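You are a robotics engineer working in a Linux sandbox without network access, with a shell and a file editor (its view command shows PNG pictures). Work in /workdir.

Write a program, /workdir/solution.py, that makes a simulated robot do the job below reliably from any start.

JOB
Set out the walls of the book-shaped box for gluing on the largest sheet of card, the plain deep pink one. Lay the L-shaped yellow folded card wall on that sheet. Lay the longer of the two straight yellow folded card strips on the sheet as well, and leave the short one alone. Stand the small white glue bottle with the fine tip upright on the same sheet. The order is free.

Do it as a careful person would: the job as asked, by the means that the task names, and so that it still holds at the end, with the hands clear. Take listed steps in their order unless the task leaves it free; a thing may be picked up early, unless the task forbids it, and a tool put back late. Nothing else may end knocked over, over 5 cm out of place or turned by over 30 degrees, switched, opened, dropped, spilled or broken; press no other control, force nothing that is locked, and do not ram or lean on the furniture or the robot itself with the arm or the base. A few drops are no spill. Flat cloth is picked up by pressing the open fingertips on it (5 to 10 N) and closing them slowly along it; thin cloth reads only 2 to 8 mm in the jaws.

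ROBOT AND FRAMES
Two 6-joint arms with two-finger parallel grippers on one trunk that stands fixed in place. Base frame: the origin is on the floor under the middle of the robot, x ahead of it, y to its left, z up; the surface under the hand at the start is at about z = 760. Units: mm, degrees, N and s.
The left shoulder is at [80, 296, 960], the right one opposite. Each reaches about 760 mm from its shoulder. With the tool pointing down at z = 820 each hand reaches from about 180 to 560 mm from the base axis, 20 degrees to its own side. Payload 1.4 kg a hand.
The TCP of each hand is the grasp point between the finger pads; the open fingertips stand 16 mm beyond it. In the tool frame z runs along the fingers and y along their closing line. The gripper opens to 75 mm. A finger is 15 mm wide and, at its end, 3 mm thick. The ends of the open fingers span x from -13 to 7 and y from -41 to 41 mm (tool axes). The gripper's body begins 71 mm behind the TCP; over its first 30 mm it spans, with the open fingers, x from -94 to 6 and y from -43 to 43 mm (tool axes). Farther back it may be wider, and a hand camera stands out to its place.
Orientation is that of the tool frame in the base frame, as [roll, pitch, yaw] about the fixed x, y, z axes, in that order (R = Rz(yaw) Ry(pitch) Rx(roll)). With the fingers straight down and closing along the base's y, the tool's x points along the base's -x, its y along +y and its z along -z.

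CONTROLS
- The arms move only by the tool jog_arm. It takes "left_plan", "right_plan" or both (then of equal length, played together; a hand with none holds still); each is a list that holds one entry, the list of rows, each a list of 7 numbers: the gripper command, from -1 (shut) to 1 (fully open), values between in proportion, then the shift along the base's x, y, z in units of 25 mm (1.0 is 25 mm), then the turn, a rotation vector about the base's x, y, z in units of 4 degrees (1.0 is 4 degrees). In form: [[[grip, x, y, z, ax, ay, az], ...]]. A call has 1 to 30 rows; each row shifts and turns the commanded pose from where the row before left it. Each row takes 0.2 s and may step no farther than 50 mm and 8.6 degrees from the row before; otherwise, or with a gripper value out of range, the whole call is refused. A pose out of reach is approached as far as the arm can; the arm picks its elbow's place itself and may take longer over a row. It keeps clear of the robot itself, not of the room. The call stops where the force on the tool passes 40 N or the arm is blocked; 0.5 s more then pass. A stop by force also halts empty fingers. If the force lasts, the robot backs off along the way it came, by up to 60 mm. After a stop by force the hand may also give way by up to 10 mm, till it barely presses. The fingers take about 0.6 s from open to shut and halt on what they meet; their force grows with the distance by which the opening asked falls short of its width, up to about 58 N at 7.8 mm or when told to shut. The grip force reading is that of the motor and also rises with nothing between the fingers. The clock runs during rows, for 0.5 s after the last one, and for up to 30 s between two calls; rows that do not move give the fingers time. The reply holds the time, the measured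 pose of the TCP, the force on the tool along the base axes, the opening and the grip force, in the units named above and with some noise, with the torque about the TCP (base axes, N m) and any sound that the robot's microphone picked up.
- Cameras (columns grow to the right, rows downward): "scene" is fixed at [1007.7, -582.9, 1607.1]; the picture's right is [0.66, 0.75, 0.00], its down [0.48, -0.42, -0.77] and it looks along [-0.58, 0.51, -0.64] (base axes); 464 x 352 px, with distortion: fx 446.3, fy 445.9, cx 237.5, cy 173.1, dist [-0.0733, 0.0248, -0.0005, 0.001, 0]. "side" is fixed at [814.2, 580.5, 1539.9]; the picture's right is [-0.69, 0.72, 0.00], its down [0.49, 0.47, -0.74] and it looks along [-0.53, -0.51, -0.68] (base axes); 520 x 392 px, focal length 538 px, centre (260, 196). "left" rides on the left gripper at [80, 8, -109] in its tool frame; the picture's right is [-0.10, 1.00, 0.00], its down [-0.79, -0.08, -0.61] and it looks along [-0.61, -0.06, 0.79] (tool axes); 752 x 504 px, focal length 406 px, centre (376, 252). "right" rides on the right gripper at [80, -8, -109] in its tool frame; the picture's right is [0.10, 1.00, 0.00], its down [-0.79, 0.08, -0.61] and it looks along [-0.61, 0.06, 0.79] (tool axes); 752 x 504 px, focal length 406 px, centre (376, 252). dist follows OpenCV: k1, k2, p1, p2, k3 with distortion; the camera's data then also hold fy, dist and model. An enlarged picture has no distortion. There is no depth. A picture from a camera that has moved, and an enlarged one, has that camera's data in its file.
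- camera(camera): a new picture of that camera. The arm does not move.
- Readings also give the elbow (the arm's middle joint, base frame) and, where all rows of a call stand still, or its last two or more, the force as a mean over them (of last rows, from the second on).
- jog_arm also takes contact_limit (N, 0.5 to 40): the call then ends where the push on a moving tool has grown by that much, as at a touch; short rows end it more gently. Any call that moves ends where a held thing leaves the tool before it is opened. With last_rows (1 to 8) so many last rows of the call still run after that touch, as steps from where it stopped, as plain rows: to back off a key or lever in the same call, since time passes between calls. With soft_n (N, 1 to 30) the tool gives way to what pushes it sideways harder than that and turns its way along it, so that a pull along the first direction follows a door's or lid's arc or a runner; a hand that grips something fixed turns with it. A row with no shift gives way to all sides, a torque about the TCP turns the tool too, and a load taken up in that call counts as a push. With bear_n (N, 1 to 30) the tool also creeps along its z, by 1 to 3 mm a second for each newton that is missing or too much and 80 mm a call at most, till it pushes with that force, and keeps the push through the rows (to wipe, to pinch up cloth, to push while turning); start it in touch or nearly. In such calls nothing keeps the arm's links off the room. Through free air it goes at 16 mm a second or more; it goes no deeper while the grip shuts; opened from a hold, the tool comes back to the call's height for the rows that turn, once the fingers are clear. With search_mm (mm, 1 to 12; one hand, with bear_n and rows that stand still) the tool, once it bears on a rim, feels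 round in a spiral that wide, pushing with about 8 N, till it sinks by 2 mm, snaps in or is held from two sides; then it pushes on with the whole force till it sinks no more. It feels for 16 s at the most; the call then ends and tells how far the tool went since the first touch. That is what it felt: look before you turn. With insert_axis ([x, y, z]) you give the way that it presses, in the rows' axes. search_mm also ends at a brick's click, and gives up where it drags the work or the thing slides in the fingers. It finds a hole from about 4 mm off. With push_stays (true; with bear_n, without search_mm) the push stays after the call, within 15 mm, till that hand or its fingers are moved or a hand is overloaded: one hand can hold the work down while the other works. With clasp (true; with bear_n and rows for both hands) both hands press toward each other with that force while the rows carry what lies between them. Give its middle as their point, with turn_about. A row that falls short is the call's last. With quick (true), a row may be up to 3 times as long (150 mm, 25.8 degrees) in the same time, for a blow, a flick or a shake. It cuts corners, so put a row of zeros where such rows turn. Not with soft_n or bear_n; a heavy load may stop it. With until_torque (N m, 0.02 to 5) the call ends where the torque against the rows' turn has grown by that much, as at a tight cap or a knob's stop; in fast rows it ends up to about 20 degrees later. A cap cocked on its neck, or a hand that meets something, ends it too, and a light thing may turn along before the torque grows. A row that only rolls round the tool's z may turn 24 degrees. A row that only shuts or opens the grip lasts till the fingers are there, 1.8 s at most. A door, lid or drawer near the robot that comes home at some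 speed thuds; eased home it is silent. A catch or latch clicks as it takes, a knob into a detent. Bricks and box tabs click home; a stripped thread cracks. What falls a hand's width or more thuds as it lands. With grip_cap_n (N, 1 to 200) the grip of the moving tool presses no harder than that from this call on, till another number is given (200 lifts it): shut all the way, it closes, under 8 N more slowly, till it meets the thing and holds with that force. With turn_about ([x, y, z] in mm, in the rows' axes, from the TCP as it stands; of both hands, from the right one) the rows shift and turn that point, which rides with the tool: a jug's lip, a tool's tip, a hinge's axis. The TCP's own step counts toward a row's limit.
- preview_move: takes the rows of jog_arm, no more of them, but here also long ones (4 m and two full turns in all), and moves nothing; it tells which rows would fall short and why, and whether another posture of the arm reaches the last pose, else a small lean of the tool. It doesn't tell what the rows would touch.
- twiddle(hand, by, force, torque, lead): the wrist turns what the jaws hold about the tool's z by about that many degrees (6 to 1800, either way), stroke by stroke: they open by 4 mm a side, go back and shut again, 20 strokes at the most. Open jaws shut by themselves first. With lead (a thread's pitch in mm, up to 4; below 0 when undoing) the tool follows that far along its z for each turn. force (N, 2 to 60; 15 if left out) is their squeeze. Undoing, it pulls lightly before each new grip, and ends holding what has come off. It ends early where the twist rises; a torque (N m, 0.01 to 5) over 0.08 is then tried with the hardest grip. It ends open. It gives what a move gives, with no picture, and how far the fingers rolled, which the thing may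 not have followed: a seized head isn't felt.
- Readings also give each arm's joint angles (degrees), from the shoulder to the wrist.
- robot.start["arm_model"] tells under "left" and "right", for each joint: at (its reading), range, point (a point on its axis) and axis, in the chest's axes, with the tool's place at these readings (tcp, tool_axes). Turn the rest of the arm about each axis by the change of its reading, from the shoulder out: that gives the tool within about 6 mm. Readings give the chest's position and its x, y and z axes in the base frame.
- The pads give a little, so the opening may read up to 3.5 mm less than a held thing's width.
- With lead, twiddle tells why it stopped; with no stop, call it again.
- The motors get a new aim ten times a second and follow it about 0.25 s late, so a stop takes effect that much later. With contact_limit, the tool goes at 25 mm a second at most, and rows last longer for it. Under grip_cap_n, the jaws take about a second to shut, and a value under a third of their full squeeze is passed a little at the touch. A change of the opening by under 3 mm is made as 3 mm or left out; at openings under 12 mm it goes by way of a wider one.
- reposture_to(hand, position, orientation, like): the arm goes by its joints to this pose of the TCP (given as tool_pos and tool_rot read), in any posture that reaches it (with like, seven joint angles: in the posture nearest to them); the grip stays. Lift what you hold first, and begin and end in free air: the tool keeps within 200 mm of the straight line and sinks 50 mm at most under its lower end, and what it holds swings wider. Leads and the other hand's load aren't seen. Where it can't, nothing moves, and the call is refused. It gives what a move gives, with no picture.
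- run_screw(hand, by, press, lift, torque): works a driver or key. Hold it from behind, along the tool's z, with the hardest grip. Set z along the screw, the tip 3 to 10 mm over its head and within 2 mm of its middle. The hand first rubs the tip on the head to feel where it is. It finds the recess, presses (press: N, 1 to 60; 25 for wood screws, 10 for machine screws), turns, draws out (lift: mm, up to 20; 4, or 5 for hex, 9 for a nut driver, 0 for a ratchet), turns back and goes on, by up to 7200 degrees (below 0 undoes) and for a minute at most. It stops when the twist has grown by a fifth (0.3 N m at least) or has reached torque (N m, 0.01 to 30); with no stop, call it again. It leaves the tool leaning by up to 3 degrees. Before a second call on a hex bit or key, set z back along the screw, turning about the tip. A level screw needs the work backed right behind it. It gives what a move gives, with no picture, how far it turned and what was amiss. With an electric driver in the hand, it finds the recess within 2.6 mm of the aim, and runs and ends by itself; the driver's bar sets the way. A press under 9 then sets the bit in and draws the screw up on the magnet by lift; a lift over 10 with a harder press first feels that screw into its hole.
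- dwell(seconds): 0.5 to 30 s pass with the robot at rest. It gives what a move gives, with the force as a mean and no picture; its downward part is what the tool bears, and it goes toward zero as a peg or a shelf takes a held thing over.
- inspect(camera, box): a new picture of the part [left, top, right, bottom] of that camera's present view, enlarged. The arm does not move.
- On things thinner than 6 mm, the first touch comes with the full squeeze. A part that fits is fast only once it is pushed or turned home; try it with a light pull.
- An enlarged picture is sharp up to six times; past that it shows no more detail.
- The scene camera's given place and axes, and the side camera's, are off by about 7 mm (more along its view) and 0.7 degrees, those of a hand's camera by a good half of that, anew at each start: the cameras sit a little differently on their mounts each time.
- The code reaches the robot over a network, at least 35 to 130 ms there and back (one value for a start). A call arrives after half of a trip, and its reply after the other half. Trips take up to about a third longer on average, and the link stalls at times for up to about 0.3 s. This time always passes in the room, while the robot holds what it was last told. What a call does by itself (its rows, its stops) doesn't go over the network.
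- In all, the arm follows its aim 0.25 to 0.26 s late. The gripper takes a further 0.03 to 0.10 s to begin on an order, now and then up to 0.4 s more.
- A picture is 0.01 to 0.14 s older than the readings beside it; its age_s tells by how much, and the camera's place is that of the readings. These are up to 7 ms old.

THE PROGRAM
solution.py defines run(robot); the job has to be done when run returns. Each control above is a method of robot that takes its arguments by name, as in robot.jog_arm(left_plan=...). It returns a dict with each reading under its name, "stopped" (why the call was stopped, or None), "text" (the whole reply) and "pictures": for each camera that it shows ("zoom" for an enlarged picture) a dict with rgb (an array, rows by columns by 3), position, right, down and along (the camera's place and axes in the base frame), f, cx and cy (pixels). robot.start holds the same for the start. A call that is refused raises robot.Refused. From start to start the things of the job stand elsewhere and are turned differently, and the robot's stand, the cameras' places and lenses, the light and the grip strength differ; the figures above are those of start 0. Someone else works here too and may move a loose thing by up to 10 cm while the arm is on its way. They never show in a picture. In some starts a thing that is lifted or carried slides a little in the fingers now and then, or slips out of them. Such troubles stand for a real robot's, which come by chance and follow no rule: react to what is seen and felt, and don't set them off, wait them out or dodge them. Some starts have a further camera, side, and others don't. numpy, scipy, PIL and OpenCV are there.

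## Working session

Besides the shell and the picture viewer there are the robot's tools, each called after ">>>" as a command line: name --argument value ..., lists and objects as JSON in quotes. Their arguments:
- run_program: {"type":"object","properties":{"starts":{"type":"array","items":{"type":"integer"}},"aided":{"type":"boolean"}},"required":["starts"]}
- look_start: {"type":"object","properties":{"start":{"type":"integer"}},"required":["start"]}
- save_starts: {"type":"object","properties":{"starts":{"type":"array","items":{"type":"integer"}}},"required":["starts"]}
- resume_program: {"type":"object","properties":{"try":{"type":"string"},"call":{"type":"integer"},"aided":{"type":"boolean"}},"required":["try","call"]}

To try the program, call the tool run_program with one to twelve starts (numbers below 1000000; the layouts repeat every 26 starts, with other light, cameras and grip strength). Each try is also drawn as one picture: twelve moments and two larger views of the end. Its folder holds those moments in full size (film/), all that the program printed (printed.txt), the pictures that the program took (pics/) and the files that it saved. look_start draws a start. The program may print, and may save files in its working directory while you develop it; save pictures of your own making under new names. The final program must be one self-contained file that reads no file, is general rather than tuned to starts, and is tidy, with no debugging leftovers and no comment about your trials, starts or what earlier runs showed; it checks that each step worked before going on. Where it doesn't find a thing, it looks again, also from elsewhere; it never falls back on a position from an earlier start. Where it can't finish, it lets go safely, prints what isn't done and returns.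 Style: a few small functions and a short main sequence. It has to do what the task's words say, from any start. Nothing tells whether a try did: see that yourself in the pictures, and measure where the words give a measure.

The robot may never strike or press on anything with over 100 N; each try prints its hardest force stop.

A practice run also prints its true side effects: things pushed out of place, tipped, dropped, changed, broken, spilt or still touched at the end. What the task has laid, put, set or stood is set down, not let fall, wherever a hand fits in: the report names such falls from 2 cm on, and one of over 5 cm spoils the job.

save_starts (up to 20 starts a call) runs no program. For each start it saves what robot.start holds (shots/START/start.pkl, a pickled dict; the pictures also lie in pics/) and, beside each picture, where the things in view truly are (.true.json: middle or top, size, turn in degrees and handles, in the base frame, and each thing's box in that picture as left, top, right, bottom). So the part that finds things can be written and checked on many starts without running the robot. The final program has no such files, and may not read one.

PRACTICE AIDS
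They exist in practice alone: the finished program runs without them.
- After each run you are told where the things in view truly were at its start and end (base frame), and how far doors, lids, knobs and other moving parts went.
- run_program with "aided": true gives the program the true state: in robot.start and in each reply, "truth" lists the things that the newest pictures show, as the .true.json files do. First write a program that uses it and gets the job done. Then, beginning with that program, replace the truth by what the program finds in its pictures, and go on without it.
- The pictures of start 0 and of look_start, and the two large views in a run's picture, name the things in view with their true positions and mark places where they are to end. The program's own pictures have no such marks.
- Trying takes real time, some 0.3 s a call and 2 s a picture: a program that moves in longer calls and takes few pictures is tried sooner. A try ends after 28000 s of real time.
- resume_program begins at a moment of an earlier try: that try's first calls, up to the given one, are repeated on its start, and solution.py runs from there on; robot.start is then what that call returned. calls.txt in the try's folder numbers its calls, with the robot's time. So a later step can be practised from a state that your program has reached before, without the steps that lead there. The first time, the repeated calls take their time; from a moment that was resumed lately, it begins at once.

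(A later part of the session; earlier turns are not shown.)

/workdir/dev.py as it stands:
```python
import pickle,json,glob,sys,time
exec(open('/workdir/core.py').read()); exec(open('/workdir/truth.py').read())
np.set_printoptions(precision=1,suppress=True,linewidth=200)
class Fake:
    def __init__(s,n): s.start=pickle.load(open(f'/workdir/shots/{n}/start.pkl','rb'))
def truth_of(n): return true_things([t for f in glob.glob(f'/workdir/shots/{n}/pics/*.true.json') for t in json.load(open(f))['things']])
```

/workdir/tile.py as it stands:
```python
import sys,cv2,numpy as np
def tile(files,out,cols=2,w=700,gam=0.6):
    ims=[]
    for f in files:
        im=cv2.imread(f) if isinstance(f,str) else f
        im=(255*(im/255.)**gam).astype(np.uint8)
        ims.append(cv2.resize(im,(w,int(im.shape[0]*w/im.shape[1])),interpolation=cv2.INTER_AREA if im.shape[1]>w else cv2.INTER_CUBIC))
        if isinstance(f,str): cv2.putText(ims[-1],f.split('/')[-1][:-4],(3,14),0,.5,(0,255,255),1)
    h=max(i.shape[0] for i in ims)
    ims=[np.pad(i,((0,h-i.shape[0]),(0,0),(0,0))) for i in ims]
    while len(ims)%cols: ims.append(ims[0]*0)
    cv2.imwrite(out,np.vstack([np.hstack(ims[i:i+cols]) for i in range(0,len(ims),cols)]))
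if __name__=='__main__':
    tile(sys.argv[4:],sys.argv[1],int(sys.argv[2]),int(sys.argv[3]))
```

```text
truly, at the start (base frame, mm): folded card corner middle [343.0, 73.0, 769.0], turned 0.0 degrees; sheet of card middle [530.0, -100.0, 762.0], turned 0.0 degrees; long folded card strip middle [356.0, -137.0, 768.0], turned 0.0 degrees; fine-tip glue bottle middle [333.0, -173.0, 801.0], turned -80.0 degrees; yellow fold middle [283.0, 67.0, 794.0], turned to 0.0 degrees (shut -9.0, open 23.0); yellow fold middle [282.0, 13.0, 805.0], turned to 0.0 degrees (shut -9.0, open 23.0); yellow fold middle [283.0, 66.0, 788.0], turned to 0.0 degrees (shut -7.0, open 15.0); yellow fold middle [283.0, 12.0, 797.0], turned to 0.0 degrees (shut -7.0, open 15.0); yellow fold middle [284.0, 65.0, 777.0], turned to 0.0 degrees (shut -6.0, open 12.0); yellow fold middle [284.0, 121.0, 782.0], turned to 0.0 degrees (shut -4.0, open 15.0); yellow fold middle [283.0, 11.0, 788.0], turned to 0.0 degrees (shut -6.0, open 14.0); yellow fold middle [348.0, 156.0, 791.0], turned to 0.0 degrees (shut -8.0, open 21.0); yellow fold middle [385.0, 155.0, 801.0], turned to 0.0 degrees (shut -8.0, open 21.0); yellow fold middle [284.0, 121.0, 780.0], turned to 0.0 degrees (shut -6.0, open 14.0); yellow fold middle [349.0, 155.0, 786.0], turned to 0.0 degrees (shut -6.0, open 14.0); yellow fold middle [283.0, 10.0, 781.0], turned to 0.0 degrees (shut -6.0, open 12.0)
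truly, at the end (base frame, mm): folded card corner middle [521.0, -68.0, 771.0], turned 0.0 degrees; sheet of card middle [530.0, -100.0, 762.0], turned 0.0 degrees; long folded card strip middle [537.0, -206.0, 769.0], turned 0.0 degrees; fine-tip glue bottle middle [549.0, -40.0, 803.0], turned -21.0 degrees; yellow fold middle [236.0, 500.0, 765.0], turned to 0.0 degrees (shut -67.0, open 109.0); short folded card strip middle [250.0, 500.0, 765.0], turned -90.0 degrees; yellow fold middle [236.0, 443.0, 765.0], turned to 0.0 degrees (shut -40.0, open 40.0); yellow fold middle [250.0, 443.0, 765.0], turned to 0.0 degrees (shut -40.0, open 40.0); yellow fold middle [264.0, 500.0, 765.0], turned to -0.0 degrees (shut -67.0, open 109.0); yellow fold middle [264.0, 443.0, 765.0], turned to 0.0 degrees (shut -40.0, open 40.0); yellow fold middle [279.0, 500.0, 765.0], turned to 0.0 degrees (shut -67.0, open 109.0); card blank middle [475.0, -460.0, 760.0], turned -88.0 degrees
truly, parts that move: yellow fold turns from -9 (shut) to 23 (open) degrees: 0 at the start, 0 to 2.1 on the way, 2.1 at the end; yellow fold turns from -9 (shut) to 23 (open) degrees: 0 at the start, 0 to 0 on the way, 0 at the end; yellow fold turns from -7 (shut) to 15 (open) degrees: 0 at the start, 0 to 1.3 on the way, 1.3 at the end; yellow fold turns from -7 (shut) to 15 (open) degrees: 0 at the start, 0 to 0 on the way, 0 at the end; yellow fold turns from -6 (shut) to 12 (open) degrees: 0 at the start, 0 to 0 on the way, 0 at the end; yellow fold turns from -4 (shut) to 15 (open) degrees: 0 at the start, 0 to 0 on the way, 0 at the end; yellow fold turns from -6 (shut) to 14 (open) degrees: 0 at the start, 0 to 0 on the way, 0 at the end; yellow fold turns from -8 (shut) to 21 (open) degrees: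 0 at the start, 0 to 0 on the way, 0 at the end
All three things are on the sheet.

start 110: the program ran to its end; ended at 198 s after 156 calls; force stops 0; side effects: none; picture: runs/009_start110/film.png
truly, at the start (base frame, mm): folded card corner middle [317.0, 177.0, 769.0], turned -90.0 degrees; sheet of card middle [530.0, 0.0, 762.0], turned 0.0 degrees; long folded card strip middle [356.0, -37.0, 768.0], turned 0.0 degrees; fine-tip glue bottle middle [322.0, -188.0, 801.0], turned 51.0 degrees; yellow fold middle [399.0, 133.0, 801.0], turned to 0.0 degrees (shut -8.0, open 21.0); yellow fold middle [398.0, 132.0, 793.0], turned to 0.0 degrees (shut -6.0, open 14.0); yellow fold middle [400.0, 170.0, 792.0], turned to 0.0 degrees (shut -8.0, open 21.0); yellow fold middle [399.0, 131.0, 785.0], turned to 0.0 degrees (shut -6.0, open 12.0); yellow fold middle [400.0, 169.0, 787.0], turned to 0.0 degrees (shut -6.0, open 14.0); yellow fold middle [398.0, 131.0, 779.0], turned to 0.0 degrees (shut -5.0, open 10.0); yellow fold middle [400.0, 169.0, 781.0], turned to 0.0 degrees (shut -6.0, open 12.0); yellow fold middle [399.0, 131.0, 773.0], turned to 0.0 degrees (shut -5.0, open 9.0); yellow fold middle [400.0, 169.0, 776.0], turned to 0.0 degrees (shut -5.0, open 10.0); yellow fold middle [400.0, 169.0, 771.0], turned to 0.0 degrees (shut -5.0, open 9.0); yellow fold middle [398.0, 131.0, 767.0], turned to 0.0 degrees (shut -4.0, open 7.0); yellow fold middle [401.0, 207.0, 783.0], turned to 0.0 degrees (shut -5.0, open 16.0)
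truly, at the end (base frame, mm): folded card corner middle [525.0, 31.0, 771.0], turned 1.0 degrees; sheet of card middle [530.0, 0.0, 762.0], turned 0.0 degrees; long folded card strip middle [538.0, -108.0, 769.0], turned 0.0 degrees; fine-tip glue bottle middle [535.0, 3.0, 803.0], turned -9.0 degrees; yellow fold middle [236.0, 600.0, 765.0], turned to 0.0 degrees (shut -67.0, open 109.0); short folded card strip middle [250.0, 600.0, 765.0], turned -90.0 degrees; yellow fold middle [265.0, 600.0, 765.0], turned to -0.0 degrees (shut -67.0, open 109.0); yellow fold middle [279.0, 600.0, 765.0], turned to 0.0 degrees (shut -67.0, open 109.0)
truly, parts that move: yellow fold turns from -8 (shut) to 21 (open) degrees: 0 at the start, 0 to 0 on the way, 0 at the end; yellow fold turns from -6 (shut) to 14 (open) degrees: 0 at the start, 0 to 0 on the way, 0 at the end; yellow fold turns from -8 (shut) to 21 (open) degrees: 0 at the start, 0 to 0 on the way, 0 at the end; yellow fold turns from -6 (shut) to 12 (open) degrees: 0 at the start, 0 to 0 on the way, 0 at the end; yellow fold turns from -6 (shut) to 14 (open) degrees: 0 at the start, 0 to 0 on the way, 0 at the end; yellow fold turns from -5 (shut) to 10 (open) degrees: 0 at the start, 0 to 0 on the way, 0 at the end; yellow fold turns from -6 (shut) to 12 (open) degrees: 0 at the start, 0 to 0 on the way, 0 at the end; yellow fold turns from -5 (shut) to 9 (open) degrees: 0 at the start, 0 to 0 on the way, 0 at the end
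All three things are on the sheet.

start 111: the program ran to its end; ended at 141 s after 110 calls; force stops 0; side effects: none; picture: runs/009_start111/film.png
truly, at the start (base frame, mm): folded card corner middle [415.0, 178.0, 769.0], turned -93.0 degrees; sheet of card middle [630.0, -50.0, 762.0], turned 0.0 degrees; long folded card strip middle [456.0, -87.0, 768.0], turned 0.0 degrees; fine-tip glue bottle middle [465.0, -263.0, 801.0], turned 176.0 degrees; yellow fold middle [336.0, 493.0, 765.0], turned to 0.0 degrees (shut -40.0, open 40.0); yellow fold middle [343.0, 493.0, 765.0], turned to -0.0 degrees (shut -40.0, open 40.0); yellow fold middle [350.0, 493.0, 765.0], turned to 0.0 degrees (shut -40.0, open 40.0); yellow fold middle [357.0, 493.0, 765.0], turned to -0.0 degrees (shut -40.0, open 40.0); yellow fold middle [367.0, -98.0, 766.0], turned to -0.1 degrees (shut -40.0, open 40.0); yellow fold middle [364.0, 493.0, 765.0], turned to 0.0 degrees (shut -40.0, open 40.0); yellow fold middle [372.0, 493.0, 765.0], turned to -0.0 degrees (shut -40.0, open 40.0); yellow fold middle [367.0, -87.0, 767.0], turned to -0.1 degrees (shut -40.0, open 40.0); yellow fold middle [329.0, 550.0, 765.0], turned to 0.0 degrees (shut -67.0, open 109.0); yellow fold middle [336.0, 550.0, 765.0], turned to 0.0 degrees (shut -67.0, open 109.0); yellow fold middle [367.0, -77.0, 767.0], turned to 0.0 degrees (shut -40.0, open 40.0); yellow fold middle [343.0, 550.0, 765.0], turned to -0.0 degrees (shut -67.0, open 109.0)
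truly, at the end (base frame, mm): folded card corner middle [415.0, 178.0, 769.0], turned -93.0 degrees; sheet of card middle [629.0, -51.0, 762.0], turned 0.0 degrees; long folded card strip middle [638.0, -157.0, 769.0], turned 0.0 degrees; fine-tip glue bottle middle [616.0, -65.0, 803.0], turned 148.0 degrees; yellow fold middle [631.0, -145.0, 769.0], turned to -5.2 degrees (shut -25.0, open 151.0); yellow fold middle [638.0, -147.0, 769.0], turned to -5.7 degrees (shut -51.0, open 125.0); yellow fold middle [638.0, -152.0, 769.0], turned to -5.3 degrees (shut -49.0, open 127.0); yellow fold middle [638.0, -162.0, 769.0], turned to -6.3 degrees (shut -47.0, open 129.0); yellow fold middle [549.0, -147.0, 769.0], turned to 0.0 degrees (shut -40.0, open 40.0); yellow fold middle [638.0, -166.0, 769.0], turned to -5.2 degrees (shut -45.0, open 131.0); yellow fold middle [549.0, -152.0, 769.0], turned to 0.0 degrees (shut -40.0, open 40.0); yellow fold middle [638.0, -171.0, 769.0], turned to -6.4 degrees (shut -43.0, open 133.0); yellow fold middle [549.0, -157.0, 769.0], turned to -0.0 degrees (shut -40.0, open 40.0); yellow fold middle [631.0, -175.0, 769.0], turned to -5.4 degrees (shut -41.0, open 135.0); yellow fold middle [549.0, -162.0, 769.0], turned to 0.0 degrees (shut -40.0, open 40.0); yellow fold middle [549.0, -166.0, 769.0], turned to -0.0 degrees (shut -40.0, open 40.0)
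truly, parts that move: yellow fold turns from -40 (shut) to 40 (open) degrees: 0 at the start, 0 to 0 on the way, 0 at the end; yellow fold turns from -40 (shut) to 40 (open) degrees: 0 at the start, 0 to 0 on the way, 0 at the end; yellow fold turns from -40 (shut) to 40 (open) degrees: -0.1 at the start, -0.1 to 0 on the way, 0 at the end; yellow fold turns from -40 (shut) to 40 (open) degrees: 0 at the start, 0 to 0 on the way, 0 at the end; yellow fold turns from -40 (shut) to 40 (open) degrees: -0.1 at the start, -0.1 to -0.1 on the way, -0.1 at the end; yellow fold turns from -67 (shut) to 109 (open) degrees: 0 at the start, 0 to 0 on the way, 0 at the end; yellow fold turns from -67 (shut) to 109 (open) degrees: 0 at the start, 0 to 0 on the way, 0 at the end; yellow fold turns from -40 (shut) to 40 (open) degrees: 0 at the start, 0 to 0 on the way, -0 at the end
Looking again: row 3 steps farther than a row can; nothing moved.
Looking again: row 3 steps farther than a row can; nothing moved.
Looking again: row 3 steps farther than a row can; nothing moved.
Looking again: row 3 steps farther than a row can; nothing moved.
Looking again: row 3 steps farther than a row can; nothing moved.
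Looking again: row 3 steps farther than a row can; nothing moved.
Looking again: row 3 steps farther than a row can; nothing moved.
Looking again: row 3 steps farther than a row can; nothing moved.
Looking again: row 3 steps farther than a row can; nothing moved.
Looking again: row 3 steps farther than a row can; nothing moved.
Looking again: row 3 steps farther than a row can; nothing moved.
Looking again: row 3 steps farther than a row can; nothing moved.
Not seen to be on the sheet: L-shaped wall, glue bottle.

start 112: the program ran to its end; ended at 198 s after 149 calls; force stops 0; side effects: none; picture: runs/009_start112/film.png
truly, at the start (base frame, mm): folded card corner middle [401.0, 111.0, 770.0], turned 3.0 degrees; sheet of card middle [580.0, -50.0, 762.0], turned 0.0 degrees; long folded card strip middle [406.0, -87.0, 768.0], turned 0.0 degrees; fine-tip glue bottle middle [297.0, -258.0, 801.0], turned -69.0 degrees; yellow fold middle [341.0, 103.0, 794.0], turned to 0.0 degrees (shut -9.0, open 23.0); yellow fold middle [402.0, 194.0, 792.0], turned to 0.0 degrees (shut -8.0, open 21.0); yellow fold middle [340.0, 157.0, 782.0], turned to 0.0 degrees (shut -4.0, open 15.0); yellow fold middle [342.0, 102.0, 788.0], turned to 0.0 degrees (shut -7.0, open 15.0); yellow fold middle [439.0, 195.0, 802.0], turned to 0.0 degrees (shut -8.0, open 21.0); yellow fold middle [340.0, 156.0, 780.0], turned to 0.0 degrees (shut -6.0, open 14.0); yellow fold middle [403.0, 194.0, 787.0], turned to 0.0 degrees (shut -6.0, open 14.0); yellow fold middle [366.0, 193.0, 782.0], turned to 0.0 degrees (shut -5.0, open 16.0); yellow fold middle [342.0, 101.0, 782.0], turned to 0.0 degrees (shut -6.0, open 14.0); yellow fold middle [340.0, 156.0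, 776.0], turned to 0.0 degrees (shut -6.0, open 11.0); yellow fold middle [366.0, 193.0, 780.0], turned to 0.0 degrees (shut -6.0, open 14.0); yellow fold middle [343.0, 49.0, 805.0], turned to 0.0 degrees (shut -9.0, open 23.0)
truly, at the end (base frame, mm): folded card corner middle [575.0, -18.0, 771.0], turned 1.0 degrees; sheet of card middle [579.0, -51.0, 762.0], turned 0.0 degrees; long folded card strip middle [591.0, -157.0, 769.0], turned 0.0 degrees; fine-tip glue bottle middle [572.0, -47.0, 803.0], turned -128.0 degrees; yellow fold middle [286.0, 493.0, 765.0], turned to 0.0 degrees (shut -40.0, open 40.0); yellow fold middle [286.0, 550.0, 765.0], turned to 0.0 degrees (shut -67.0, open 109.0); yellow fold middle [300.0, 493.0, 765.0], turned to 0.0 degrees (shut -40.0, open 40.0); short folded card strip middle [300.0, 550.0, 765.0], turned -90.0 degrees; yellow fold middle [314.0, 493.0, 765.0], turned to 0.0 degrees (shut -40.0, open 40.0); yellow fold middle [315.0, 550.0, 765.0], turned to -0.0 degrees (shut -67.0, open 109.0); yellow fold middle [329.0, 550.0, 765.0], turned to 0.0 degrees (shut -67.0, open 109.0)
truly, parts that move: yellow fold turns from -9 (shut) to 23 (open) degrees: 0 at the start, 0 to 0.5 on the way, 0.5 at the end; yellow fold turns from -8 (shut) to 21 (open) degrees: 0 at the start, 0 to 0 on the way, 0 at the end; yellow fold turns from -4 (shut) to 15 (open) degrees: 0 at the start, 0 to 0 on the way, 0 at the end; yellow fold turns from -7 (shut) to 15 (open) degrees: 0 at the start, 0 to 0 on the way, 0 at the end; yellow fold turns from -8 (shut) to 21 (open) degrees: 0 at the start, 0 to 0 on the way, 0 at the end; yellow fold turns from -6 (shut) to 14 (open) degrees: 0 at the start, 0 to 0 on the way, 0 at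 the end; yellow fold turns from -6 (shut) to 14 (open) degrees: 0 at the start, 0 to 0 on the way, 0 at the end; yellow fold turns from -5 (shut) to 16 (open) degrees: 0 at the start, 0 to 0 on the way, 0 at the end
All three things are on the sheet.

start 113: the program ran to its end; ended at 211 s after 153 calls; force stops 0; side effects: none; picture: runs/009_start113/film.png
truly, at the start (base frame, mm): folded card corner middle [418.0, 86.0, 769.0], turned -155.0 degrees; sheet of card middle [630.0, -100.0, 762.0], turned 0.0 degrees; long folded card strip middle [456.0, -137.0, 768.0], turned 0.0 degrees; fine-tip glue bottle middle [344.0, -260.0, 801.0], turned -11.0 degrees; yellow fold middle [364.0, 443.0, 765.0], turned to 0.0 degrees (shut -40.0, open 40.0); yellow fold middle [372.0, 443.0, 765.0], turned to -0.0 degrees (shut -40.0, open 40.0); yellow fold middle [357.0, 443.0, 765.0], turned to -0.0 degrees (shut -40.0, open 40.0); yellow fold middle [350.0, 443.0, 765.0], turned to 0.0 degrees (shut -40.0, open 40.0); yellow fold middle [364.0, 500.0, 765.0], turned to -0.0 degrees (shut -67.0, open 109.0); yellow fold middle [372.0, 500.0, 765.0], turned to 0.0 degrees (shut -67.0, open 109.0); yellow fold middle [357.0, 500.0, 765.0], turned to 0.0 degrees (shut -67.0, open 109.0); yellow fold middle [379.0, 500.0, 765.0], turned to 0.0 degrees (shut -67.0, open 109.0); yellow fold middle [343.0, 443.0, 765.0], turned to -0.0 degrees (shut -40.0, open 40.0); short folded card strip middle [350.0, 500.0, 765.0], turned -90.0 degrees; yellow fold middle [343.0, 500.0, 765.0], turned to -0.0 degrees (shut -67.0, open 109.0); yellow fold middle [336.0, 443.0, 765.0], turned to 0.0 degrees (shut -40.0, open 40.0)
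truly, at the end (base frame, mm): folded card corner middle [643.0, -132.0, 771.0], turned -178.0 degrees; sheet of card middle [631.0, -100.0, 762.0], turned 0.0 degrees; long folded card strip middle [617.0, -91.0, 769.0], turned 60.0 degrees; fine-tip glue bottle middle [568.0, -5.0, 803.0], turned 78.0 degrees; yellow fold middle [336.0, 500.0, 765.0], turned to 0.0 degrees (shut -67.0, open 109.0); yellow fold middle [336.0, 557.0, 765.0], turned to 0.0 degrees (shut -40.0, open 40.0); yellow fold middle [336.0, 443.0, 765.0], turned to 0.0 degrees (shut -40.0, open 40.0); short folded card strip middle [350.0, 500.0, 765.0], turned -90.0 degrees; yellow fold middle [350.0, 557.0, 765.0], turned to 0.0 degrees (shut -40.0, open 40.0); yellow fold middle [350.0, 443.0, 765.0], turned to 0.0 degrees (shut -40.0, open 40.0); yellow fold middle [364.0, 500.0, 765.0], turned to -0.0 degrees (shut -67.0, open 109.0); yellow fold middle [365.0, 557.0, 765.0], turned to 0.0 degrees (shut -40.0, open 40.0); yellow fold middle [364.0, 443.0, 765.0], turned to 0.0 degrees (shut -40.0, open 40.0); yellow fold middle [379.0, 500.0, 765.0], turned to 0.0 degrees (shut -67.0, open 109.0)
truly, parts that move: yellow fold turns from -40 (shut) to 40 (open) degrees: 0 at the start, 0 to 0 on the way, 0 at the end; yellow fold turns from -40 (shut) to 40 (open) degrees: -0 at the start, -0 to -0 on the way, 0 at the end; yellow fold turns from -67 (shut) to 109 (open) degrees: -0 at the start, -0 to -0 on the way, -0 at the end; yellow fold turns from -67 (shut) to 109 (open) degrees: 0 at the start, 0 to 0 on the way, 0 at the end; yellow fold turns from -67 (shut) to 109 (open) degrees: 0 at the start, 0 to 0 on the way, 0 at the end; yellow fold turns from -67 (shut) to 109 (open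) degrees: 0 at the start, 0 to 0 on the way, 0 at the end; yellow fold turns from -40 (shut) to 40 (open) degrees: -0 at the start, -0 to -0 on the way, 0 at the end; yellow fold turns from -67 (shut) to 109 (open) degrees: -0 at the start, -0 to -0 on the way, -0 at the end
All three things are on the sheet.

start 114: the program ran to its end; ended at 211 s after 152 calls; force stops 0; side effects: none; picture: runs/009_start114/film.png
truly, at the start (base frame, mm): folded card corner middle [327.0, 163.0, 770.0], turned 164.0 degrees; sheet of card middle [530.0, -100.0, 762.0], turned 0.0 degrees; long folded card strip middle [356.0, -137.0, 768.0], turned 0.0 degrees; fine-tip glue bottle middle [246.0, -207.0, 801.0], turned -146.0 degrees; yellow fold middle [263.0, 96.0, 801.0], turned to 0.0 degrees (shut -8.0, open 21.0); yellow fold middle [298.0, 85.0, 791.0], turned to 0.0 degrees (shut -8.0, open 21.0); yellow fold middle [262.0, 97.0, 793.0], turned to 0.0 degrees (shut -6.0, open 14.0); yellow fold middle [297.0, 85.0, 786.0], turned to 0.0 degrees (shut -6.0, open 14.0); yellow fold middle [261.0, 97.0, 785.0], turned to 0.0 degrees (shut -6.0, open 12.0); yellow fold middle [297.0, 86.0, 780.0], turned to 0.0 degrees (shut -6.0, open 12.0); yellow fold middle [261.0, 97.0, 778.0], turned to 0.0 degrees (shut -5.0, open 10.0); yellow fold middle [334.0, 74.0, 782.0], turned to 0.0 degrees (shut -5.0, open 16.0); yellow fold middle [297.0, 86.0, 775.0], turned to 0.0 degrees (shut -5.0, open 10.0); yellow fold middle [297.0, 86.0, 770.0], turned to 0.0 degrees (shut -5.0, open 9.0); yellow fold middle [260.0, 97.0, 772.0], turned to 0.0 degrees (shut -5.0, open 9.0); yellow fold middle [333.0, 74.0, 776.0], turned to 0.0 degrees (shut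 -6.0, open 12.0)
truly, at the end (base frame, mm): folded card corner middle [536.0, -36.0, 771.0], turned -90.0 degrees; sheet of card middle [531.0, -98.0, 762.0], turned 0.0 degrees; long folded card strip middle [539.0, -131.0, 769.0], turned -45.0 degrees; fine-tip glue bottle middle [485.0, -192.0, 803.0], turned -115.0 degrees; yellow fold middle [236.0, 500.0, 765.0], turned to 0.0 degrees (shut -67.0, open 109.0); short folded card strip middle [250.0, 500.0, 765.0], turned -90.0 degrees; yellow fold middle [264.0, 500.0, 765.0], turned to -0.0 degrees (shut -67.0, open 109.0); yellow fold middle [279.0, 500.0, 765.0], turned to 0.0 degrees (shut -67.0, open 109.0); card blank middle [475.0, -460.0, 760.0], turned -88.0 degrees
truly, parts that move: yellow fold turns from -8 (shut) to 21 (open) degrees: 0 at the start, 0 to 0 on the way, 0 at the end; yellow fold turns from -8 (shut) to 21 (open) degrees: 0 at the start, 0 to 0 on the way, 0 at the end; yellow fold turns from -6 (shut) to 14 (open) degrees: 0 at the start, 0 to 0 on the way, 0 at the end; yellow fold turns from -6 (shut) to 14 (open) degrees: 0 at the start, 0 to 0 on the way, 0 at the end; yellow fold turns from -6 (shut) to 12 (open) degrees: 0 at the start, 0 to 0 on the way, 0 at the end; yellow fold turns from -6 (shut) to 12 (open) degrees: 0 at the start, 0 to 0 on the way, 0 at the end; yellow fold turns from -5 (shut) to 10 (open) degrees: 0 at the start, 0 to 0 on the way, 0 at the end; yellow fold turns from -5 (shut) to 16 (open) degrees: 0 at the start, 0 to 0 on the way, 0 at the end
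All three things are on the sheet.
```

```bash
cd /workdir && for r in runs/009_*; do echo "== $r"; cut -c1-230 $r/notes.txt | head -24; done; cat logs.py rs.py
```

```text
== runs/009_start103
calib [ 532.5 -151.6   -0.2] [0.8 0.6 0.7 1.1 0.8 0.6 1.  0.6 0.7 1.6] [array([-0.1, -0.5,  0.4,  0.1, -2. , -1.8, -1.2,  6. , -1.6]), array([ 1.1, -0.7,  0.7,  3.3, -2.7,  1.3, 13.5,  1.1, -9.2])]
== runs/009_start104
calib [534.2  53.   -0.1] [0.8 0.7 0.5 0.9 0.7 0.9 0.6 0.8 0.7 0.8] [array([-0.1, -0.6,  0.7,  2.4, -1.9, -0.4,  9.3,  9.4, -5.8]), array([ 0.3, -0.6,  0.7, -0.8,  1.6,  0.9, -2.2, -2.4, -1.7])]
survey0 t72 5 maps [534.   52.9  -0.3] wall [ -21. -297.  -35.] m-205 strip [-1. -1.  1.] m-161 bottle [-4. -2.  0.] m-73 short [255. 340. 135.] m-235
move0 bottle left [  0.   0.  17. 285.] 25.0 [550.2 100.8  59.7]
  let go [] 75.1 [-191.4 -119.4   86.1] [3.4, -2.0, 1.8]
  TROUBLE the L-shaped wall is no longer where it was seen t105
survey1 t131 4 maps [533.9  52.9  -0.3] wall [ 0.  1. -0.] m-204 strip [-2. -3.  0.] m-162 bottle* [ 423. -348.    0.] m-321
survey2 t161 4 maps [534.   52.9  -0.3] wall [-1.  1. -0.] m-205 strip [-2. -3.  0.] m-162 bottle* [ 428. -352.    0.] m-323
survey3 t191 4 maps [534.   52.9  -0.3] wall [-0.  0. -0.] m-205 strip [-2. -3. -1.] m-162 bottle* [ 426. -351.    0.] m-321
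survey4 t226 5 maps [534.   52.9  -0.3] wall [ -21. -298.  -34.] m-205 strip [-1. -3.  1.] m-161 bottle [-4. -1.  0.] m-73 short [277. 320. 132.] m-212
move4 bottle left [  0.   0.  17. 285.] 25.0 [550.2 100.8  59.7]
  let go [] 75.1 [-191.4 -118.5   84. ] [-0.9, 0.4, 0.9]
  TROUBLE the L-shaped wall is no longer where it was seen t259
survey5 t284 4 maps [534.   52.9  -0.3] wall [-0.  0. -0.] m-205 strip [-2. -3.  0.] m-162 bottle* [ 427. -350.    0.] m-321
survey6 t314 4 maps [534.   52.9  -0.3] wall [ 1.  2. -0.] m-204 strip [-2. -3.  0.] m-162 bottle* [ 422. -349.    0.] m-321
survey7 t344 4 maps [534.   52.9  -0.3] wall [ 0.  1. -0.] m-204 strip [-2. -3.  0.] m-162 bottle* [ 424. -348.    0.] m-320
survey8 t374 4 maps [534.   52.9  -0.3] wall [ 0.  1. -0.] m-204 strip [-2. -3.  0.] m-162 bottle* [ 426. -350.    0.] m-321
survey9 t404 4 maps [534.   52.9  -0.3] wall [-0.  1. -0.] m-205 strip [-2. -2.  0.] m-162 bottle* [ 422. -349.    0.] m-322
survey10 t433 4 maps [534.   52.9  -0.3] wall [ 0.  1. -0.] m-204 strip [-2. -3.  0.] m-162 bottle* [ 428. -351.    0.] m-322
survey11 t464 4 maps [534.   52.9  -0.3] wall [-1.  1. -0.] m-205 strip [-2. -3.  0.] m-162 bottle* [ 426. -351.    0.] m-322
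survey12 t493 4 maps [534.   52.9  -0.3] wall [ 0.  1. -0.] m-204 strip [-2. -2.  0.] m-162 bottle* [ 422. -347.    0.] m-320
survey13 t523 4 maps [534.   52.9  -0.3] wall [-1.  1. -0.] m-206 strip [-2. -3.  0.] m-162 bottle* [ 428. -351.    0.] m-322
== runs/009_start105
calib [533.6 -49.3  -0. ] [0.7 0.8 0.7 0.9 0.9 0.9 0.8 0.8 0.7 1. ] [array([-0.6, -0. ,  0.6,  3.6, -0.3, -5.1, 14.4,  6.4, -3.5]), array([ 0.3, -0.5,  0.4,  0.6,  0. ,  3.4,  1.5, -1.6, -4.2])]
survey0 t47 2 maps [533.6 -49.4  -0. ] wall [ 1.  0. -0.] m-198 strip [0. 0. 0.] m-160 bottle [-1. -1.  0.] m-101 short [259. 544.  90.] m-501
move0 bottle right [ 0.  0. 17. 90.] 25.0 [549.6 -65.4 300. ]
  close [-1.5  0.   0. ] bottle [-3. -1.  0.]
  let go [25.8, 25.8, 25.8] 25.8 [1.9 1.  0.8] [-0.2, -0.6, 1.8]
survey1 t97 2 maps [533.7 -49.4  -0. ] wall [ 0.  0. -0.] m-198 strip [0. 0. 0.] m-160 bottle [-2. -2.  0.] m71 short [260. 544.  90.] m-501
move1 strip right [0.  0.  2.5 0. ] 18.0 [ 533.6 -161.4   -0. ]
  close [ 0.  -1.5  0. ] strip [ 0. -1.  0.]
  let go [25.8, 1.2, 1.2, 1.2] 1.2 [-0.4  1.3  1.6] [-4.9, -2.1, 1.9]
survey2 t140 2 maps [533.2 -49.5   0. ] wall [ 1.  0. -0.] m-197 strip [0. 1. 0.] m19 bottle [-0. -2.  0.] m70 short [259. 544.  90.] m-501
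move2 wall right [-58.5   5.    4.   90. ] 37.0 [523.2 -17.5   0. ]
  close [-0.3  0.7  0. ] wall [ 1.  1. -0.]
  let go [1.2, 12.5, 12.2, 12.2] 12.5 [-0.7 -1.2 -1.5] [-4.1, -1.4, 0.9]
survey3 t192 2 maps [533.2 -49.5   0. ] wall [ 2. -0. -1.] m24 strip [ 0.  1. -1.] m19 bottle [-0. -2.  0.] m70 short [259. 544.  90.] m-501
== runs/009_start106
calib [536.1  52.2   0.1] [0.8 0.8 0.6 0.9 0.9 0.6 0.7 0.9 0.7 0.8] [array([-0.2, -0.4,  0.9, -0.3, -1.8, -1.6,  0.3,  7.7, -1.9]), array([ 0.5, -0.3,  0.5, -2.2,  0.1,  1.9, -5.8, -0. , -0.4])]
survey0 t48 2 maps [536.2  52.3   0.1] wall [ 1. -2.  0.] m-208 strip [-0. -1.  0.] m-160 bottle [-1.  0.  0.] m-198 short [262. 655.  90.] m-510
move0 strip right [0.  0.  2.5 0. ] 25.0 [536.4 -59.7   0.1]
  close [-2.3  0.7  0.5] strip [-3. -0.  1.]
  let go [1.4, 1.4, 1.4] 1.4 [ 0.4 -0.4  0.9] [-1.1, 0.3, 1.5]
survey1 t105 2 maps [534.5  49.1   0.8] wall [ 0. -3.  0.] m-204 strip [-0. -1.  0.] m17 bottle [-1. -1.  0.] m-198 short [261. 655.  89.] m-518
move1 bottle left [  0.   0.  17. 210.] 37.0 [566.3  65.5 120.8]
  close [1.5 0.  0. ] bottle [ 1. -1.  0.]
  let go [1.4, 26.2, 26.2, 26.1] 26.1 [0.1 0.4 2. ] [-3.1, 0.8, 1.8]
survey2 t162 2 maps [534.5  49.1   0.8] wall [ 0. -3.  0.] m-204 strip [-0. -1.  0.] m17 bottle [-1.  0.  0.] m54 short [262. 655.  90.] m-517
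move2 wall left [-58.5   5.    4.  -90. ] 0.0 [524.   81.    0.8]
  close [-4.6  0.2 -0.5] wall [-4. -2. -0.]
  let go [26.1, 11.4, 11.4, 11.4] 11.4 [ 2.3 -1.6  1.3] [-2.7, 1.7, 1.7]
survey3 t207 2 maps [534.7  49.    0.8] wall [ 0. -0. -1.] m29 strip [-0. -0.  0.] m17 bottle [-1.  0.  0.] m54 short [261. 653.  89.] m-516
== runs/009_start107
calib [582.4   0.2  -0.2] [0.5 0.7 0.6 0.9 0.9 1.3 0.7 1.  0.7 0.9] [array([-0.7, -0.6,  1.1,  1.9,  0.8, -5.5,  9.9,  4.4, -4.6]), array([ 0.2, -0.3,  0.5, -1.7,  0.4,  0.6, -6.4, -0.3, -1. ])]
survey0 t56 3 maps [582.4   0.   -0.2] wall [-0.  2. -0.] m-182 strip [-1. -2.  2.] m-162 bottle [-1. -0.  0.] m-90 short [312. 601.  90.] m-508
move0 bottle right [ 0.  0. 17. 75.] 37.0 [614.  -96.1 299.8]
  close [-3.  -1.5  0. ] bottle [-4. -2.  0.]
  let go [26.2, 26.2, 26.2] 26.2 [0.  1.2 0.5] [4.4, 0.6, 1.1]
survey1 t107 3 maps [582.4   0.1  -0.2] wall [-0.  2.  0.] m-181 strip [ 2. -1.  0.] m-158 bottle [-0.  0.  0.] m40 short [312. 599.  89.] m-506
move1 wall left [-58.5   5.    4.   90. ] 31.0 [582.7  64.1 269.8]
  close [-2.3  3.  -1.1] wall [-2.  5. -1.]
  let go [26.2, 11.5, 11.5, 11.5] 11.5 [ 1.9 -1.1  1.7] [-2.9, 1.4, 2.2]
survey2 t172 3 maps [582.2  -0.1  -0.2] wall [-0. -1. -1.] m8 strip [ 2. -2.  1.] m-158 bottle [-0.  0.  0.] m40 short [312. 599.  90.] m-506
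move2 strip right [  0.    0.    2.5 180. ] 31.0 [522.1 -31.9 269.8]
  close [-3.7 -0.1 -0.5] strip [-2. -2.  0.]
  let go [11.5, 1.0, 1.0, 1.0] 1.0 [-0.3 -0.8 -1.4] [-8.5, -3.1, 1.3]
survey3 t229 3 maps [582.8  -0.1  -0.3] wall [-1. -1. -1.] m8 strip [-1. -1.  0.] m27 bottle [-1.  0.  0.] m40 short [312. 600.  89.] m-506
== runs/009_start108
calib [ 581.9 -102.     0.1] [0.9 0.5 0.9 1.  0.8 0.7 1.1 0.8 0.8] [array([ -0.7,  -0.5,   0.5,  -2.2,   0.5,   2.3, -10.5,  -2.1,  -1.1]), array([-0.1, -0.1,  0.5, -0. ,  0.2,  1.2,  0.2, -1.1, -2.4])]
survey0 t46 2 maps [ 581.8 -101.9    0. ] wall [ 1.  1. -0.] m-207 strip [-2. -1.  0.] m-162 bottle [-1.  0.  0.] m-100 short [308. 498.  90.] m-508
move0 bottle right [ 0.  0. 17. 45.] 25.0 [ 565.8 -101.9  330. ]
  close [-1.5  0.   0. ] bottle [-3.  0.  0.]
  let go [25.8, 25.8, 25.8] 25.8 [2.7 1.1 2.5] [5.6, 1.5, 2.4]
survey1 t98 2 maps [ 581.8 -102.    -0. ] wall [ 1.  1. -0.] m-207 strip [-2. -1.  0.] m-162 bottle [-1. -0.  0.] m78 short [308. 498.  90.] m-508
move1 strip right [-15.    0.    2.5   0. ] 18.0 [ 581.8 -214.    -0. ]
  close [-0.   0.   0.5] strip [-2. -1.  1.]
  let go [25.8, 1.7, 1.7, 1.7] 1.7 [ 2.5 -0.2  1.4] [-1.6, 0.5, 2.4]
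survey2 t146 2 maps [ 581.2 -102.5   -0.2] wall [ 1. -1. -0.] m-208 strip [ 1. -0.  1.] m14 bottle [ 0. -1.  0.] m78 short [309. 499.  90.] m-508
move2 wall right [-20.   83.5   4.    0. ] 37.0 [571.4 -70.5  -0.2]
  close [-0.9  3.7 -0.5] wall [-0.  3. -1.]
  let go [1.7, 12.0, 12.0, 12.0] 12.0 [ 0.8 -1.4  1.8] [-3.5, -2.8, 1.9]
survey3 t203 2 maps [ 581.2 -102.5   -0.2] wall [ 1. -3. -1.] m29 strip [1. 2. 0.] m14 bottle [ 0. -2.  0.] m78 short [310. 498.  89.] m-507
== runs/009_start109
calib [533. -96.  -0.] [0.8 0.7 0.6 0.9 0.9 0.5 0.6 1.2 0.7 1. ] [array([-0. , -0.2,  0.8,  3.3, -1.2, -0. , 15.2,  6.9, -1.6]), array([-0.2, -0.2,  0.6, -1.3,  2.4,  3.7, -4.8, -1.3, -1. ])]
survey0 t49 2 maps [533.  -95.9  -0. ] wall [ 0. -1.  0.] m-146 strip [-1.  1.  1.] m-161 bottle [-1.  0.  0.] m-106 short [263. 503.  90.] m-507
move0 bottle left [  0.   0.  17. 270.] 37.0 [549.1 -31.9  60. ]
  close [-1.5 -0.8  0. ] bottle [-2. -0.  0.]
  let go [25.7, 26.1, 26.1] 26.1 [-0.1 -0.1  1.4] [-1.5, 1.1, 1.8]
survey1 t104 2 maps [533. -96.  -0.] wall [ 0. -1.  0.] m-146 strip [-1.  0. -0.] m-162 bottle [-0. -1.  0.] m73 short [263. 505.  91.] m-508
move1 strip right [0.  0.  2.5 0. ] 18.0 [ 533. -208.   -0.]
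  close [-0.1 -1.5 -0.5] strip [-1. -1. -1.]
  let go [26.1, 1.7, 1.7, 1.7] 1.7 [ 2.5  0.1 -0.4] [1.8, 1.0, 1.6]
survey2 t149 2 maps [532.6 -95.9  -0.2] wall [-0. -3.  0.] m-147 strip [-0. -1.  0.] m19 bottle [-0. -1.  0.] m73 short [262. 503.  89.] m-506
move2 wall right [-58.5  25.    4.   90. ] 18.0 [522.8 -63.9  -0.2]
  close [-3.   5.1  0.5] wall [-3.  2.  1.]
  let go [1.7, 12.5, 12.2, 12.2] 12.2 [-0.1 -1.3 -1.1] [-4.3, -2.0, 0.8]
survey3 t204 2 maps [532.6 -95.9  -0.2] wall [ 2.  0. -1.] m27 strip [-0. -1.  0.] m19 bottle [-0. -1.  0.] m73 short [261. 505.  91.] m-507
== runs/009_start110
calib [533.9   0.9  -0.1] [0.8 0.7 0.6 1.  0.7 0.8 0.7 1.  0.7 1. ] [array([-0.3, -0.3,  0.6, -0.9, -1.4, -1.9, -2.8,  7.3, -1.4]), array([ 0.8, -0.7,  0.5, -2.3, -1.9,  1.5, -9. ,  3.6, -3.5])]
survey0 t48 2 maps [533.9   0.8  -0. ] wall [-1. -1.  0.] m-198 strip [-0. -0.  0.] m-160 bottle [ 0. -1.  0.] m-116 short [262. 600.  91.] m-507
move0 bottle right [ 0.  0. 17. 90.] 31.0 [533.9   0.8 300. ]
  close [-3.8 -0.8  0. ] bottle [-3. -2.  0.]
  let go [25.8, 25.8, 25.8] 25.8 [0.4 0.5 1.5] [-0.1, -0.1, 1.4]
survey1 t100 2 maps [533.9   0.8  -0. ] wall [-0. -1. -1.] m-197 strip [-0. -0.  0.] m-160 bottle [ 0. -1.  0.] m87 short [263. 600.  90.] m-506
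move1 strip right [0.  0.  2.5 0. ] 18.0 [ 533.9 -111.2   -0. ]
  close [0.  0.8 0. ] strip [-0.  0.  0.]
  let go [25.8, 1.6, 1.6, 1.6] 1.6 [1.1 0.4 0.7] [-0.6, -0.8, 1.5]
survey2 t148 2 maps [533.4   1.   -0. ] wall [ 0. -2. -1.] m-196 strip [-1.  1.  0.] m19 bottle [-0. -1.  0.] m87 short [262. 602.  91.] m-508
move2 wall left [-20.   83.5   4.    0. ] 18.0 [523.4  33.   -0. ]
  close [-2.2  3.8 -0.5] wall [-2.  2. -1.]
  let go [1.6, 12.0, 12.0, 12.0] 12.0 [0.4 0.  1.4] [-0.1, -0.5, 2.0]
survey3 t196 2 maps [533.4   1.   -0. ] wall [ 1. -1.  0.] m28 strip [1. 1. 0.] m17 bottle [-0. -1.  0.] m87 short [262. 602.  91.] m-508
== runs/009_start111
calib [631.8 -50.2   0.2] [0.8 0.7 0.8 0.8 0.9 0.9 0.7 0.7 0.7] [array([-0.5, -0.3,  0.4,  2.1,  0.1,  0.5,  6.1,  2.5, -4.7]), array([ 0.1, -0.1,  0.6, -1.1,  1.3,  1.1, -6.1, -3.2, -1.1])]
survey0 t45 2 maps [631.8 -50.2   0.1] wall [-1.  0.  0.] m-197 strip [-1.  0.  0.] m-161 bottle [-0. -0.  0.] m-78 short [356. 542.  90.] m-501
move0 strip right [-15.    0.    2.5   0. ] 31.0 [ 632.1 -162.2    0.1]
  close [0.8 0.  0. ] strip [-1.  0.  0.]
  let go [1.3, 1.3, 1.3] 1.3 [-0.  -1.1  0.9] [-7.9, -2.1, 1.7]
survey1 t98 2 maps [630.6 -50.7   0.2] wall [-0.  0.  1.] m-196 strip [-1. -1.  0.] m18 bottle [-0. -1.  0.] m-77 short [357. 543.  90.] m-502
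move1 bottle right [ 0.  0. 17. 45.] 37.0 [614.7 -66.7 330.2]
  close [-3.8  1.5  0. ] bottle [-4.  1.  0.]
  let go [1.3, 26.1, 26.1, 26.1] 26.1 [-0.1  0.6  1.3] [1.1, 0.6, 1.9]
== runs/009_start112
calib [584.6 -50.    0.1] [0.8 0.7 0.6 0.8 0.9 0.6 0.8 0.8 0.7 1.2] [array([-0.4, -0.5,  0.9,  0.7, -0.6,  0.9,  4.3,  3.6, -1.3]), array([ 0.7, -0.4,  0.4,  1.8, -1.9,  1.5,  6.6,  1.8, -5.3])]
survey0 t50 2 maps [584.5 -50.    0.2] wall [ 1. -1. -1.] m-140 strip [-1.  0.  1.] m-161 bottle [-2. -1.  0.] m-193 short [310. 542.  89.] m-501
move0 bottle right [ 0.  0. 17. 75.] 31.0 [568.5 -50.1 300.2]
  close [-5.2  0.   0. ] bottle [-7. -1.  0.]
  let go [25.8, 25.8, 25.8] 25.8 [1.4 1.8 2.3] [-5.8, -2.9, 3.8]
survey1 t99 2 maps [584.6 -50.    0.2] wall [ 0. -1. -1.] m-141 strip [-1.  1.  0.] m-162 bottle [-0. -1.  0.] m85 short [310. 542.  89.] m-501
move1 strip right [-15.    0.    2.5   0. ] 25.0 [ 584.9 -162.     0.2]
  close [-0.8  0.   0. ] strip [-2.  1.  0.]
  let go [25.8, 1.5, 1.5, 1.5] 1.5 [1.7 0.1 1.5] [0.1, 0.2, 3.2]
survey2 t150 2 maps [583.8 -51.2  -0.2] wall [ 0. -2. -0.] m-141 strip [1. 1. 0.] m13 bottle [-0.  0.  0.] m85 short [310. 542.  89.] m-500
move2 wall left [-58.5  45.    4.  -90. ] 31.0 [573.9 -19.1  -0.2]
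  close [-7.5 -0.1 -1. ] wall [-7. -2. -1.]
  let go [1.5, 12.0, 11.7, 11.7] 11.7 [ 1.2 -0.7  1.9] [-5.8, 2.7, 3.1]
survey3 t197 2 maps [583.8 -51.4  -0.1] wall [ 0. -0. -1.] m26 strip [-1.  1.  0.] m15 bottle [-0.  0.  0.] m85 short [310. 542.  89.] m-500
== runs/009_start113
calib [633.3 -97.5   0.4] [0.6 0.7 0.8 0.9 0.9 0.8 0.8 0.8 0.8] [array([-0.2,  0. ,  0.2, -2.1,  0.2,  3. , -9. , -0.9,  0.8]), array([  0.3,   0.1,  -0. ,  -3.1,  -0.9,   1. , -15.4,   4.3,  -0.7])]
survey0 t45 2 maps [633.3 -97.6   0.4] wall [-2.  2. -1.] m-146 strip [-0.  0.  0.] m-160 bottle [-1.  0.  0.] m-195 short [355. 497.  90.] m-504
move0 strip right [-15.    0.    2.5   0. ] 37.0 [613.3 -97.8  60.4]
  close [-2.2  0.   0. ] strip [-2.  0.  0.]
  let go [1.8, 1.8, 1.8] 1.8 [ 3.8  0.7 -0.5] [-8.9, -1.2, 1.0]
survey1 t113 2 maps [634.  -97.7   0.4] wall [-2.  1. -1.] m-146 strip [-1.  1.  0.] m33 bottle [-0.  0.  0.] m-195 short [355. 497.  91.] m-504
move1 wall right [  0.   83.5   4.  180. ] 37.0 [ 644.2 -129.6  180.4]
  close [0. 0. 0.] wall [-2.  1. -1.]
  let go [1.8, 12.2, 12.2, 12.2] 12.2 [-0.5 -2.4  1.1] [-0.2, 0.7, 2.2]
survey2 t163 2 maps [633.8 -97.6   0.3] wall [ 1.  2. -0.] m26 strip [1. 1. 0.] m34 bottle [-0. -0.  0.] m-195 short [355. 497.  90.] m-504
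move2 bottle right [  0.   0.  17. 300.] 37.0 [569.3  -1.9  90.3]
  close [-4.5 -3.   0. ] bottle [-5. -3.  0.]
  let go [12.2, 25.9, 25.9, 25.9] 25.9 [0.9 2.3 2.4] [0.0, -0.9, 3.0]
survey3 t210 2 maps [633.9 -97.5   0.3] wall [ 1.  1. -0.] m26 strip [1. 1. 0.] m34 bottle [ 0. -1.  0.] m29 short [355. 495.  91.] m-502
== runs/009_start114
calib [ 532.5 -102.6    0. ] [0.8 0.7 0.8 0.8 0.8 0.6 0.8 0.7 0.6 1.2] [array([ -0.1,  -0.3,   0.5,  -3.7,  -2.5,   0.5, -17.1,   4.6,   1.1]), array([ 0.5, -0.6,  0.7,  1.3, -0.2,  4.6,  4.8, -6.6, -3.6])]
survey0 t48 2 maps [ 532.6 -102.5    0. ] wall [ 1.  0. -1.] m-185 strip [-1. -0.  0.] m-161 bottle [-1. -2.  0.] m-193 short [259. 495.  90.] m-505
move0 strip right [0.  0.  2.5 0. ] 18.0 [ 532.6 -134.5  315. ]
  close [-0.8  0.   0. ] strip [-2. -0.  0.]
  let go [1.6, 1.6, 1.6] 1.6 [ 0.6 -0.  -1.8] [-8.5, -2.7, 1.4]
survey1 t111 2 maps [ 533.5 -101.1    0. ] wall [ 1. -0. -1.] m-185 strip [-2.  0.  1.] m32 bottle [-1. -2.  0.] m-194 short [258. 496.  90.] m-505
move1 bottle right [ 0.  0. 17. 60.] 0.0 [ 485.6 -197.1   30. ]
  close [-3.   4.5  0. ] bottle [-4.  3.  0.]
  let go [1.6, 26.2, 26.2, 26.2] 26.2 [-1.4 -0.9 -0.7] [-5.7, -1.0, 0.6]
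survey2 t156 2 maps [ 533.6 -101.1    0.1] wall [ 1. -0. -1.] m-185 strip [-2.  0.  1.] m32 bottle [-0. -1.  0.] m42 short [258. 496.  90.] m-505
move2 wall left [-58.5   5.    4.   90. ] 31.0 [533.5 -37.1 270.1]
  close [-2.4  2.3 -1.1] wall [-2.  2. -2.]
  let go [26.2, 11.6, 11.6, 11.6] 11.6 [ 0.5 -0.   0.9] [0.1, 0.0, 2.3]
survey3 t210 2 maps [ 533.6 -101.1    0.1] wall [1. 0. 0.] m10 strip [-0.  2.  0.] m31 bottle [-0.  1.  0.] m43 short [258. 498.  90.] m-506
exec(open('/workdir/dev.py').read())
from tile import tile
def load(run, tags=None, cams=None):
    out=[]
    for i,L in enumerate(pickle.load(open(f'/workdir/runs/{run}/log.pkl','rb'))):
        if tags and not any(L['tag'].startswith(t) for t in tags): continue
        if cams and L['camera'] not in cams: continue
        if L['picture']['rgb'].ndim<3: L['picture']['rgb']=cv2.imdecode(L['picture']['rgb'],1)
        v=View(L['camera'],L['picture']); v.joints=L['joints']; v.tool=L.get('reading'); v.eye,v.axes=L['eye'],L['axes']
        h,w=v.rgb.shape[:2]; v.open=np.unpackbits(L['open'])[:h*w].reshape(h,w).copy()
        v.L=L; v.i=i; v.zoomed='dist' not in L['picture'] and (v.camera=='scene' or v.f>650)
        out.append(v)
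    return out
RUNS=['006_start6','007_start15','007_start16','007_start20','007_start25']

def recal(run):
    """re-run the calibration on a log; returns rig, views, sheet, true sheet"""
    import os
    V=load(run); rig=Rig(Fake(0)); C=[v for v in V if v.L['tag']=='calib']
    cams=list(dict.fromkeys(v.camera for v in C)); rig.first={c:[v for v in C if v.camera==c][0] for c in cams}; rig.mounts={c:np.zeros(6) for c in cams}; rig.fixed=[c for c in cams if c not in rig.arms]
    S=C[-1].L['truth']['sheet of card']; true=np.array([*S['centre'][:2],S['yaw']])
    f=f'/workdir/runs/{run}/recal.pkl'
    if os.path.exists(f):
        sheet,off,o,rig.mounts=pickle.load(open(f,'rb'))
        for a,x in zip(rig.arms.values(),o): a.offsets=x
    else:
        U=[v for v in C if v is not rig.first[v.camera] and (v.zoomed or v.joints and v.tool[0][0]>200)]
        for v in V: rig.aim(v)
        sheet=fit_sheet([v for v in U if v.zoomed]); t=time.time()
        sheet,off=adjust(rig,U,sheet); print('adjust %.1fs'%(time.time()-t))
        pickle.dump((sheet,off,[a.offsets for a in rig.arms.values()],rig.mounts),open(f,'wb'))
    for v in V: rig.aim(v)
    rig.off=off
    return rig,V,sheet,true
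def to_cal(truth,true,sheet):
    out={}
    for k,t in true_things(truth.values()).items():
        pose=t if k=='sheet' else t.pose
        pose=np.array([*placed(relative(pose[:2],true),sheet),pose[2]-true[2]+sheet[2]])
        out[k]=pose if k=='sheet' else Thing(t.shape,pose)
    return out
def show(m,things,label=''):
    c,w=m.evidence['card'],m.evidence['white']
    im=np.zeros(DESK.shape,np.float32)+np.minimum(c,0)[...,None]*-50
    im+=np.maximum(c,0)[...,None]*(0,220,220)+np.maximum(w,0)[...,None]*(255,255,255)+((w>-.3)&(w<=0)&(c<0))[...,None]*(70,0,0)
    im=im.clip(0,255).astype(np.uint8)
    for t,col in things:
        win,mask,_=m.outline(t); im[win][cv2.morphologyEx(mask,cv2.MORPH_GRADIENT,np.ones((2,2)))>0]=col
    im=np.ascontiguousarray(im.transpose(1,0,2)[::-1,::-1]); cv2.putText(im,label,(3,30),0,1,(0,255,0),2); return im
def err(t,T): 
    d=relative(t.pose[:2],T.pose) if len(t.shape.turns)<3 else t.pose[:2]-T.pose[:2]
    return np.array([*d,wrap(t.pose[2]-T.pose[2],360/len(t.shape.turns)) if len(t.shape.turns)<3 else 0])
def maps_of(run,tag,V=None):
    V=[v for v in (V or load(run,[tag])) if v.L['tag']==tag]; G={}
    for v in V: G.setdefault(v.camera if not v.joints else v.i,[]).append(v)
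    sheet=fit_sheet([v for v in V if not v.joints]); sheet=V[0].L['sheet'] if sheet is None else sheet
    T=V[-1].L['truth']; S=T.get('sheet of card'); true=np.array([*S['centre'][:2],sheet[2]+wrap(S['yaw']-sheet[2],180)]) if S else None
    return [Map(g,sheet) for g in G.values()],list(G.values()),sheet,to_cal(T,true,sheet) if S else {}
exec(open('logs.py').read())
maps,G,sheet,T=maps_of(sys.argv[1],sys.argv[2]); n=int(sys.argv[3]) if len(sys.argv)>3 else 4
maps=maps[:n]; sure,doubt=find(maps)
for t in sure+doubt: print(t.shape.name,t.pose,any(t is s for s in sure),[np.round(m.match(t),2).tolist() for m in maps])
for k,t in T.items():
    if k!='sheet': print('true',k,t.pose,[np.round(m.match(t),2).tolist() for m in maps])
ims=[show(m,[(t,(0,0,255)) for t in sure]+[(t,(255,0,255)) for t in doubt],g[0].camera) for m,g in zip(maps,G)]
ims+=[g[0].rgb[...,::-1] for g in G[:n]]
tile(ims,'v/a.png',len(maps),min(800,1900//len(maps)),.8)
```

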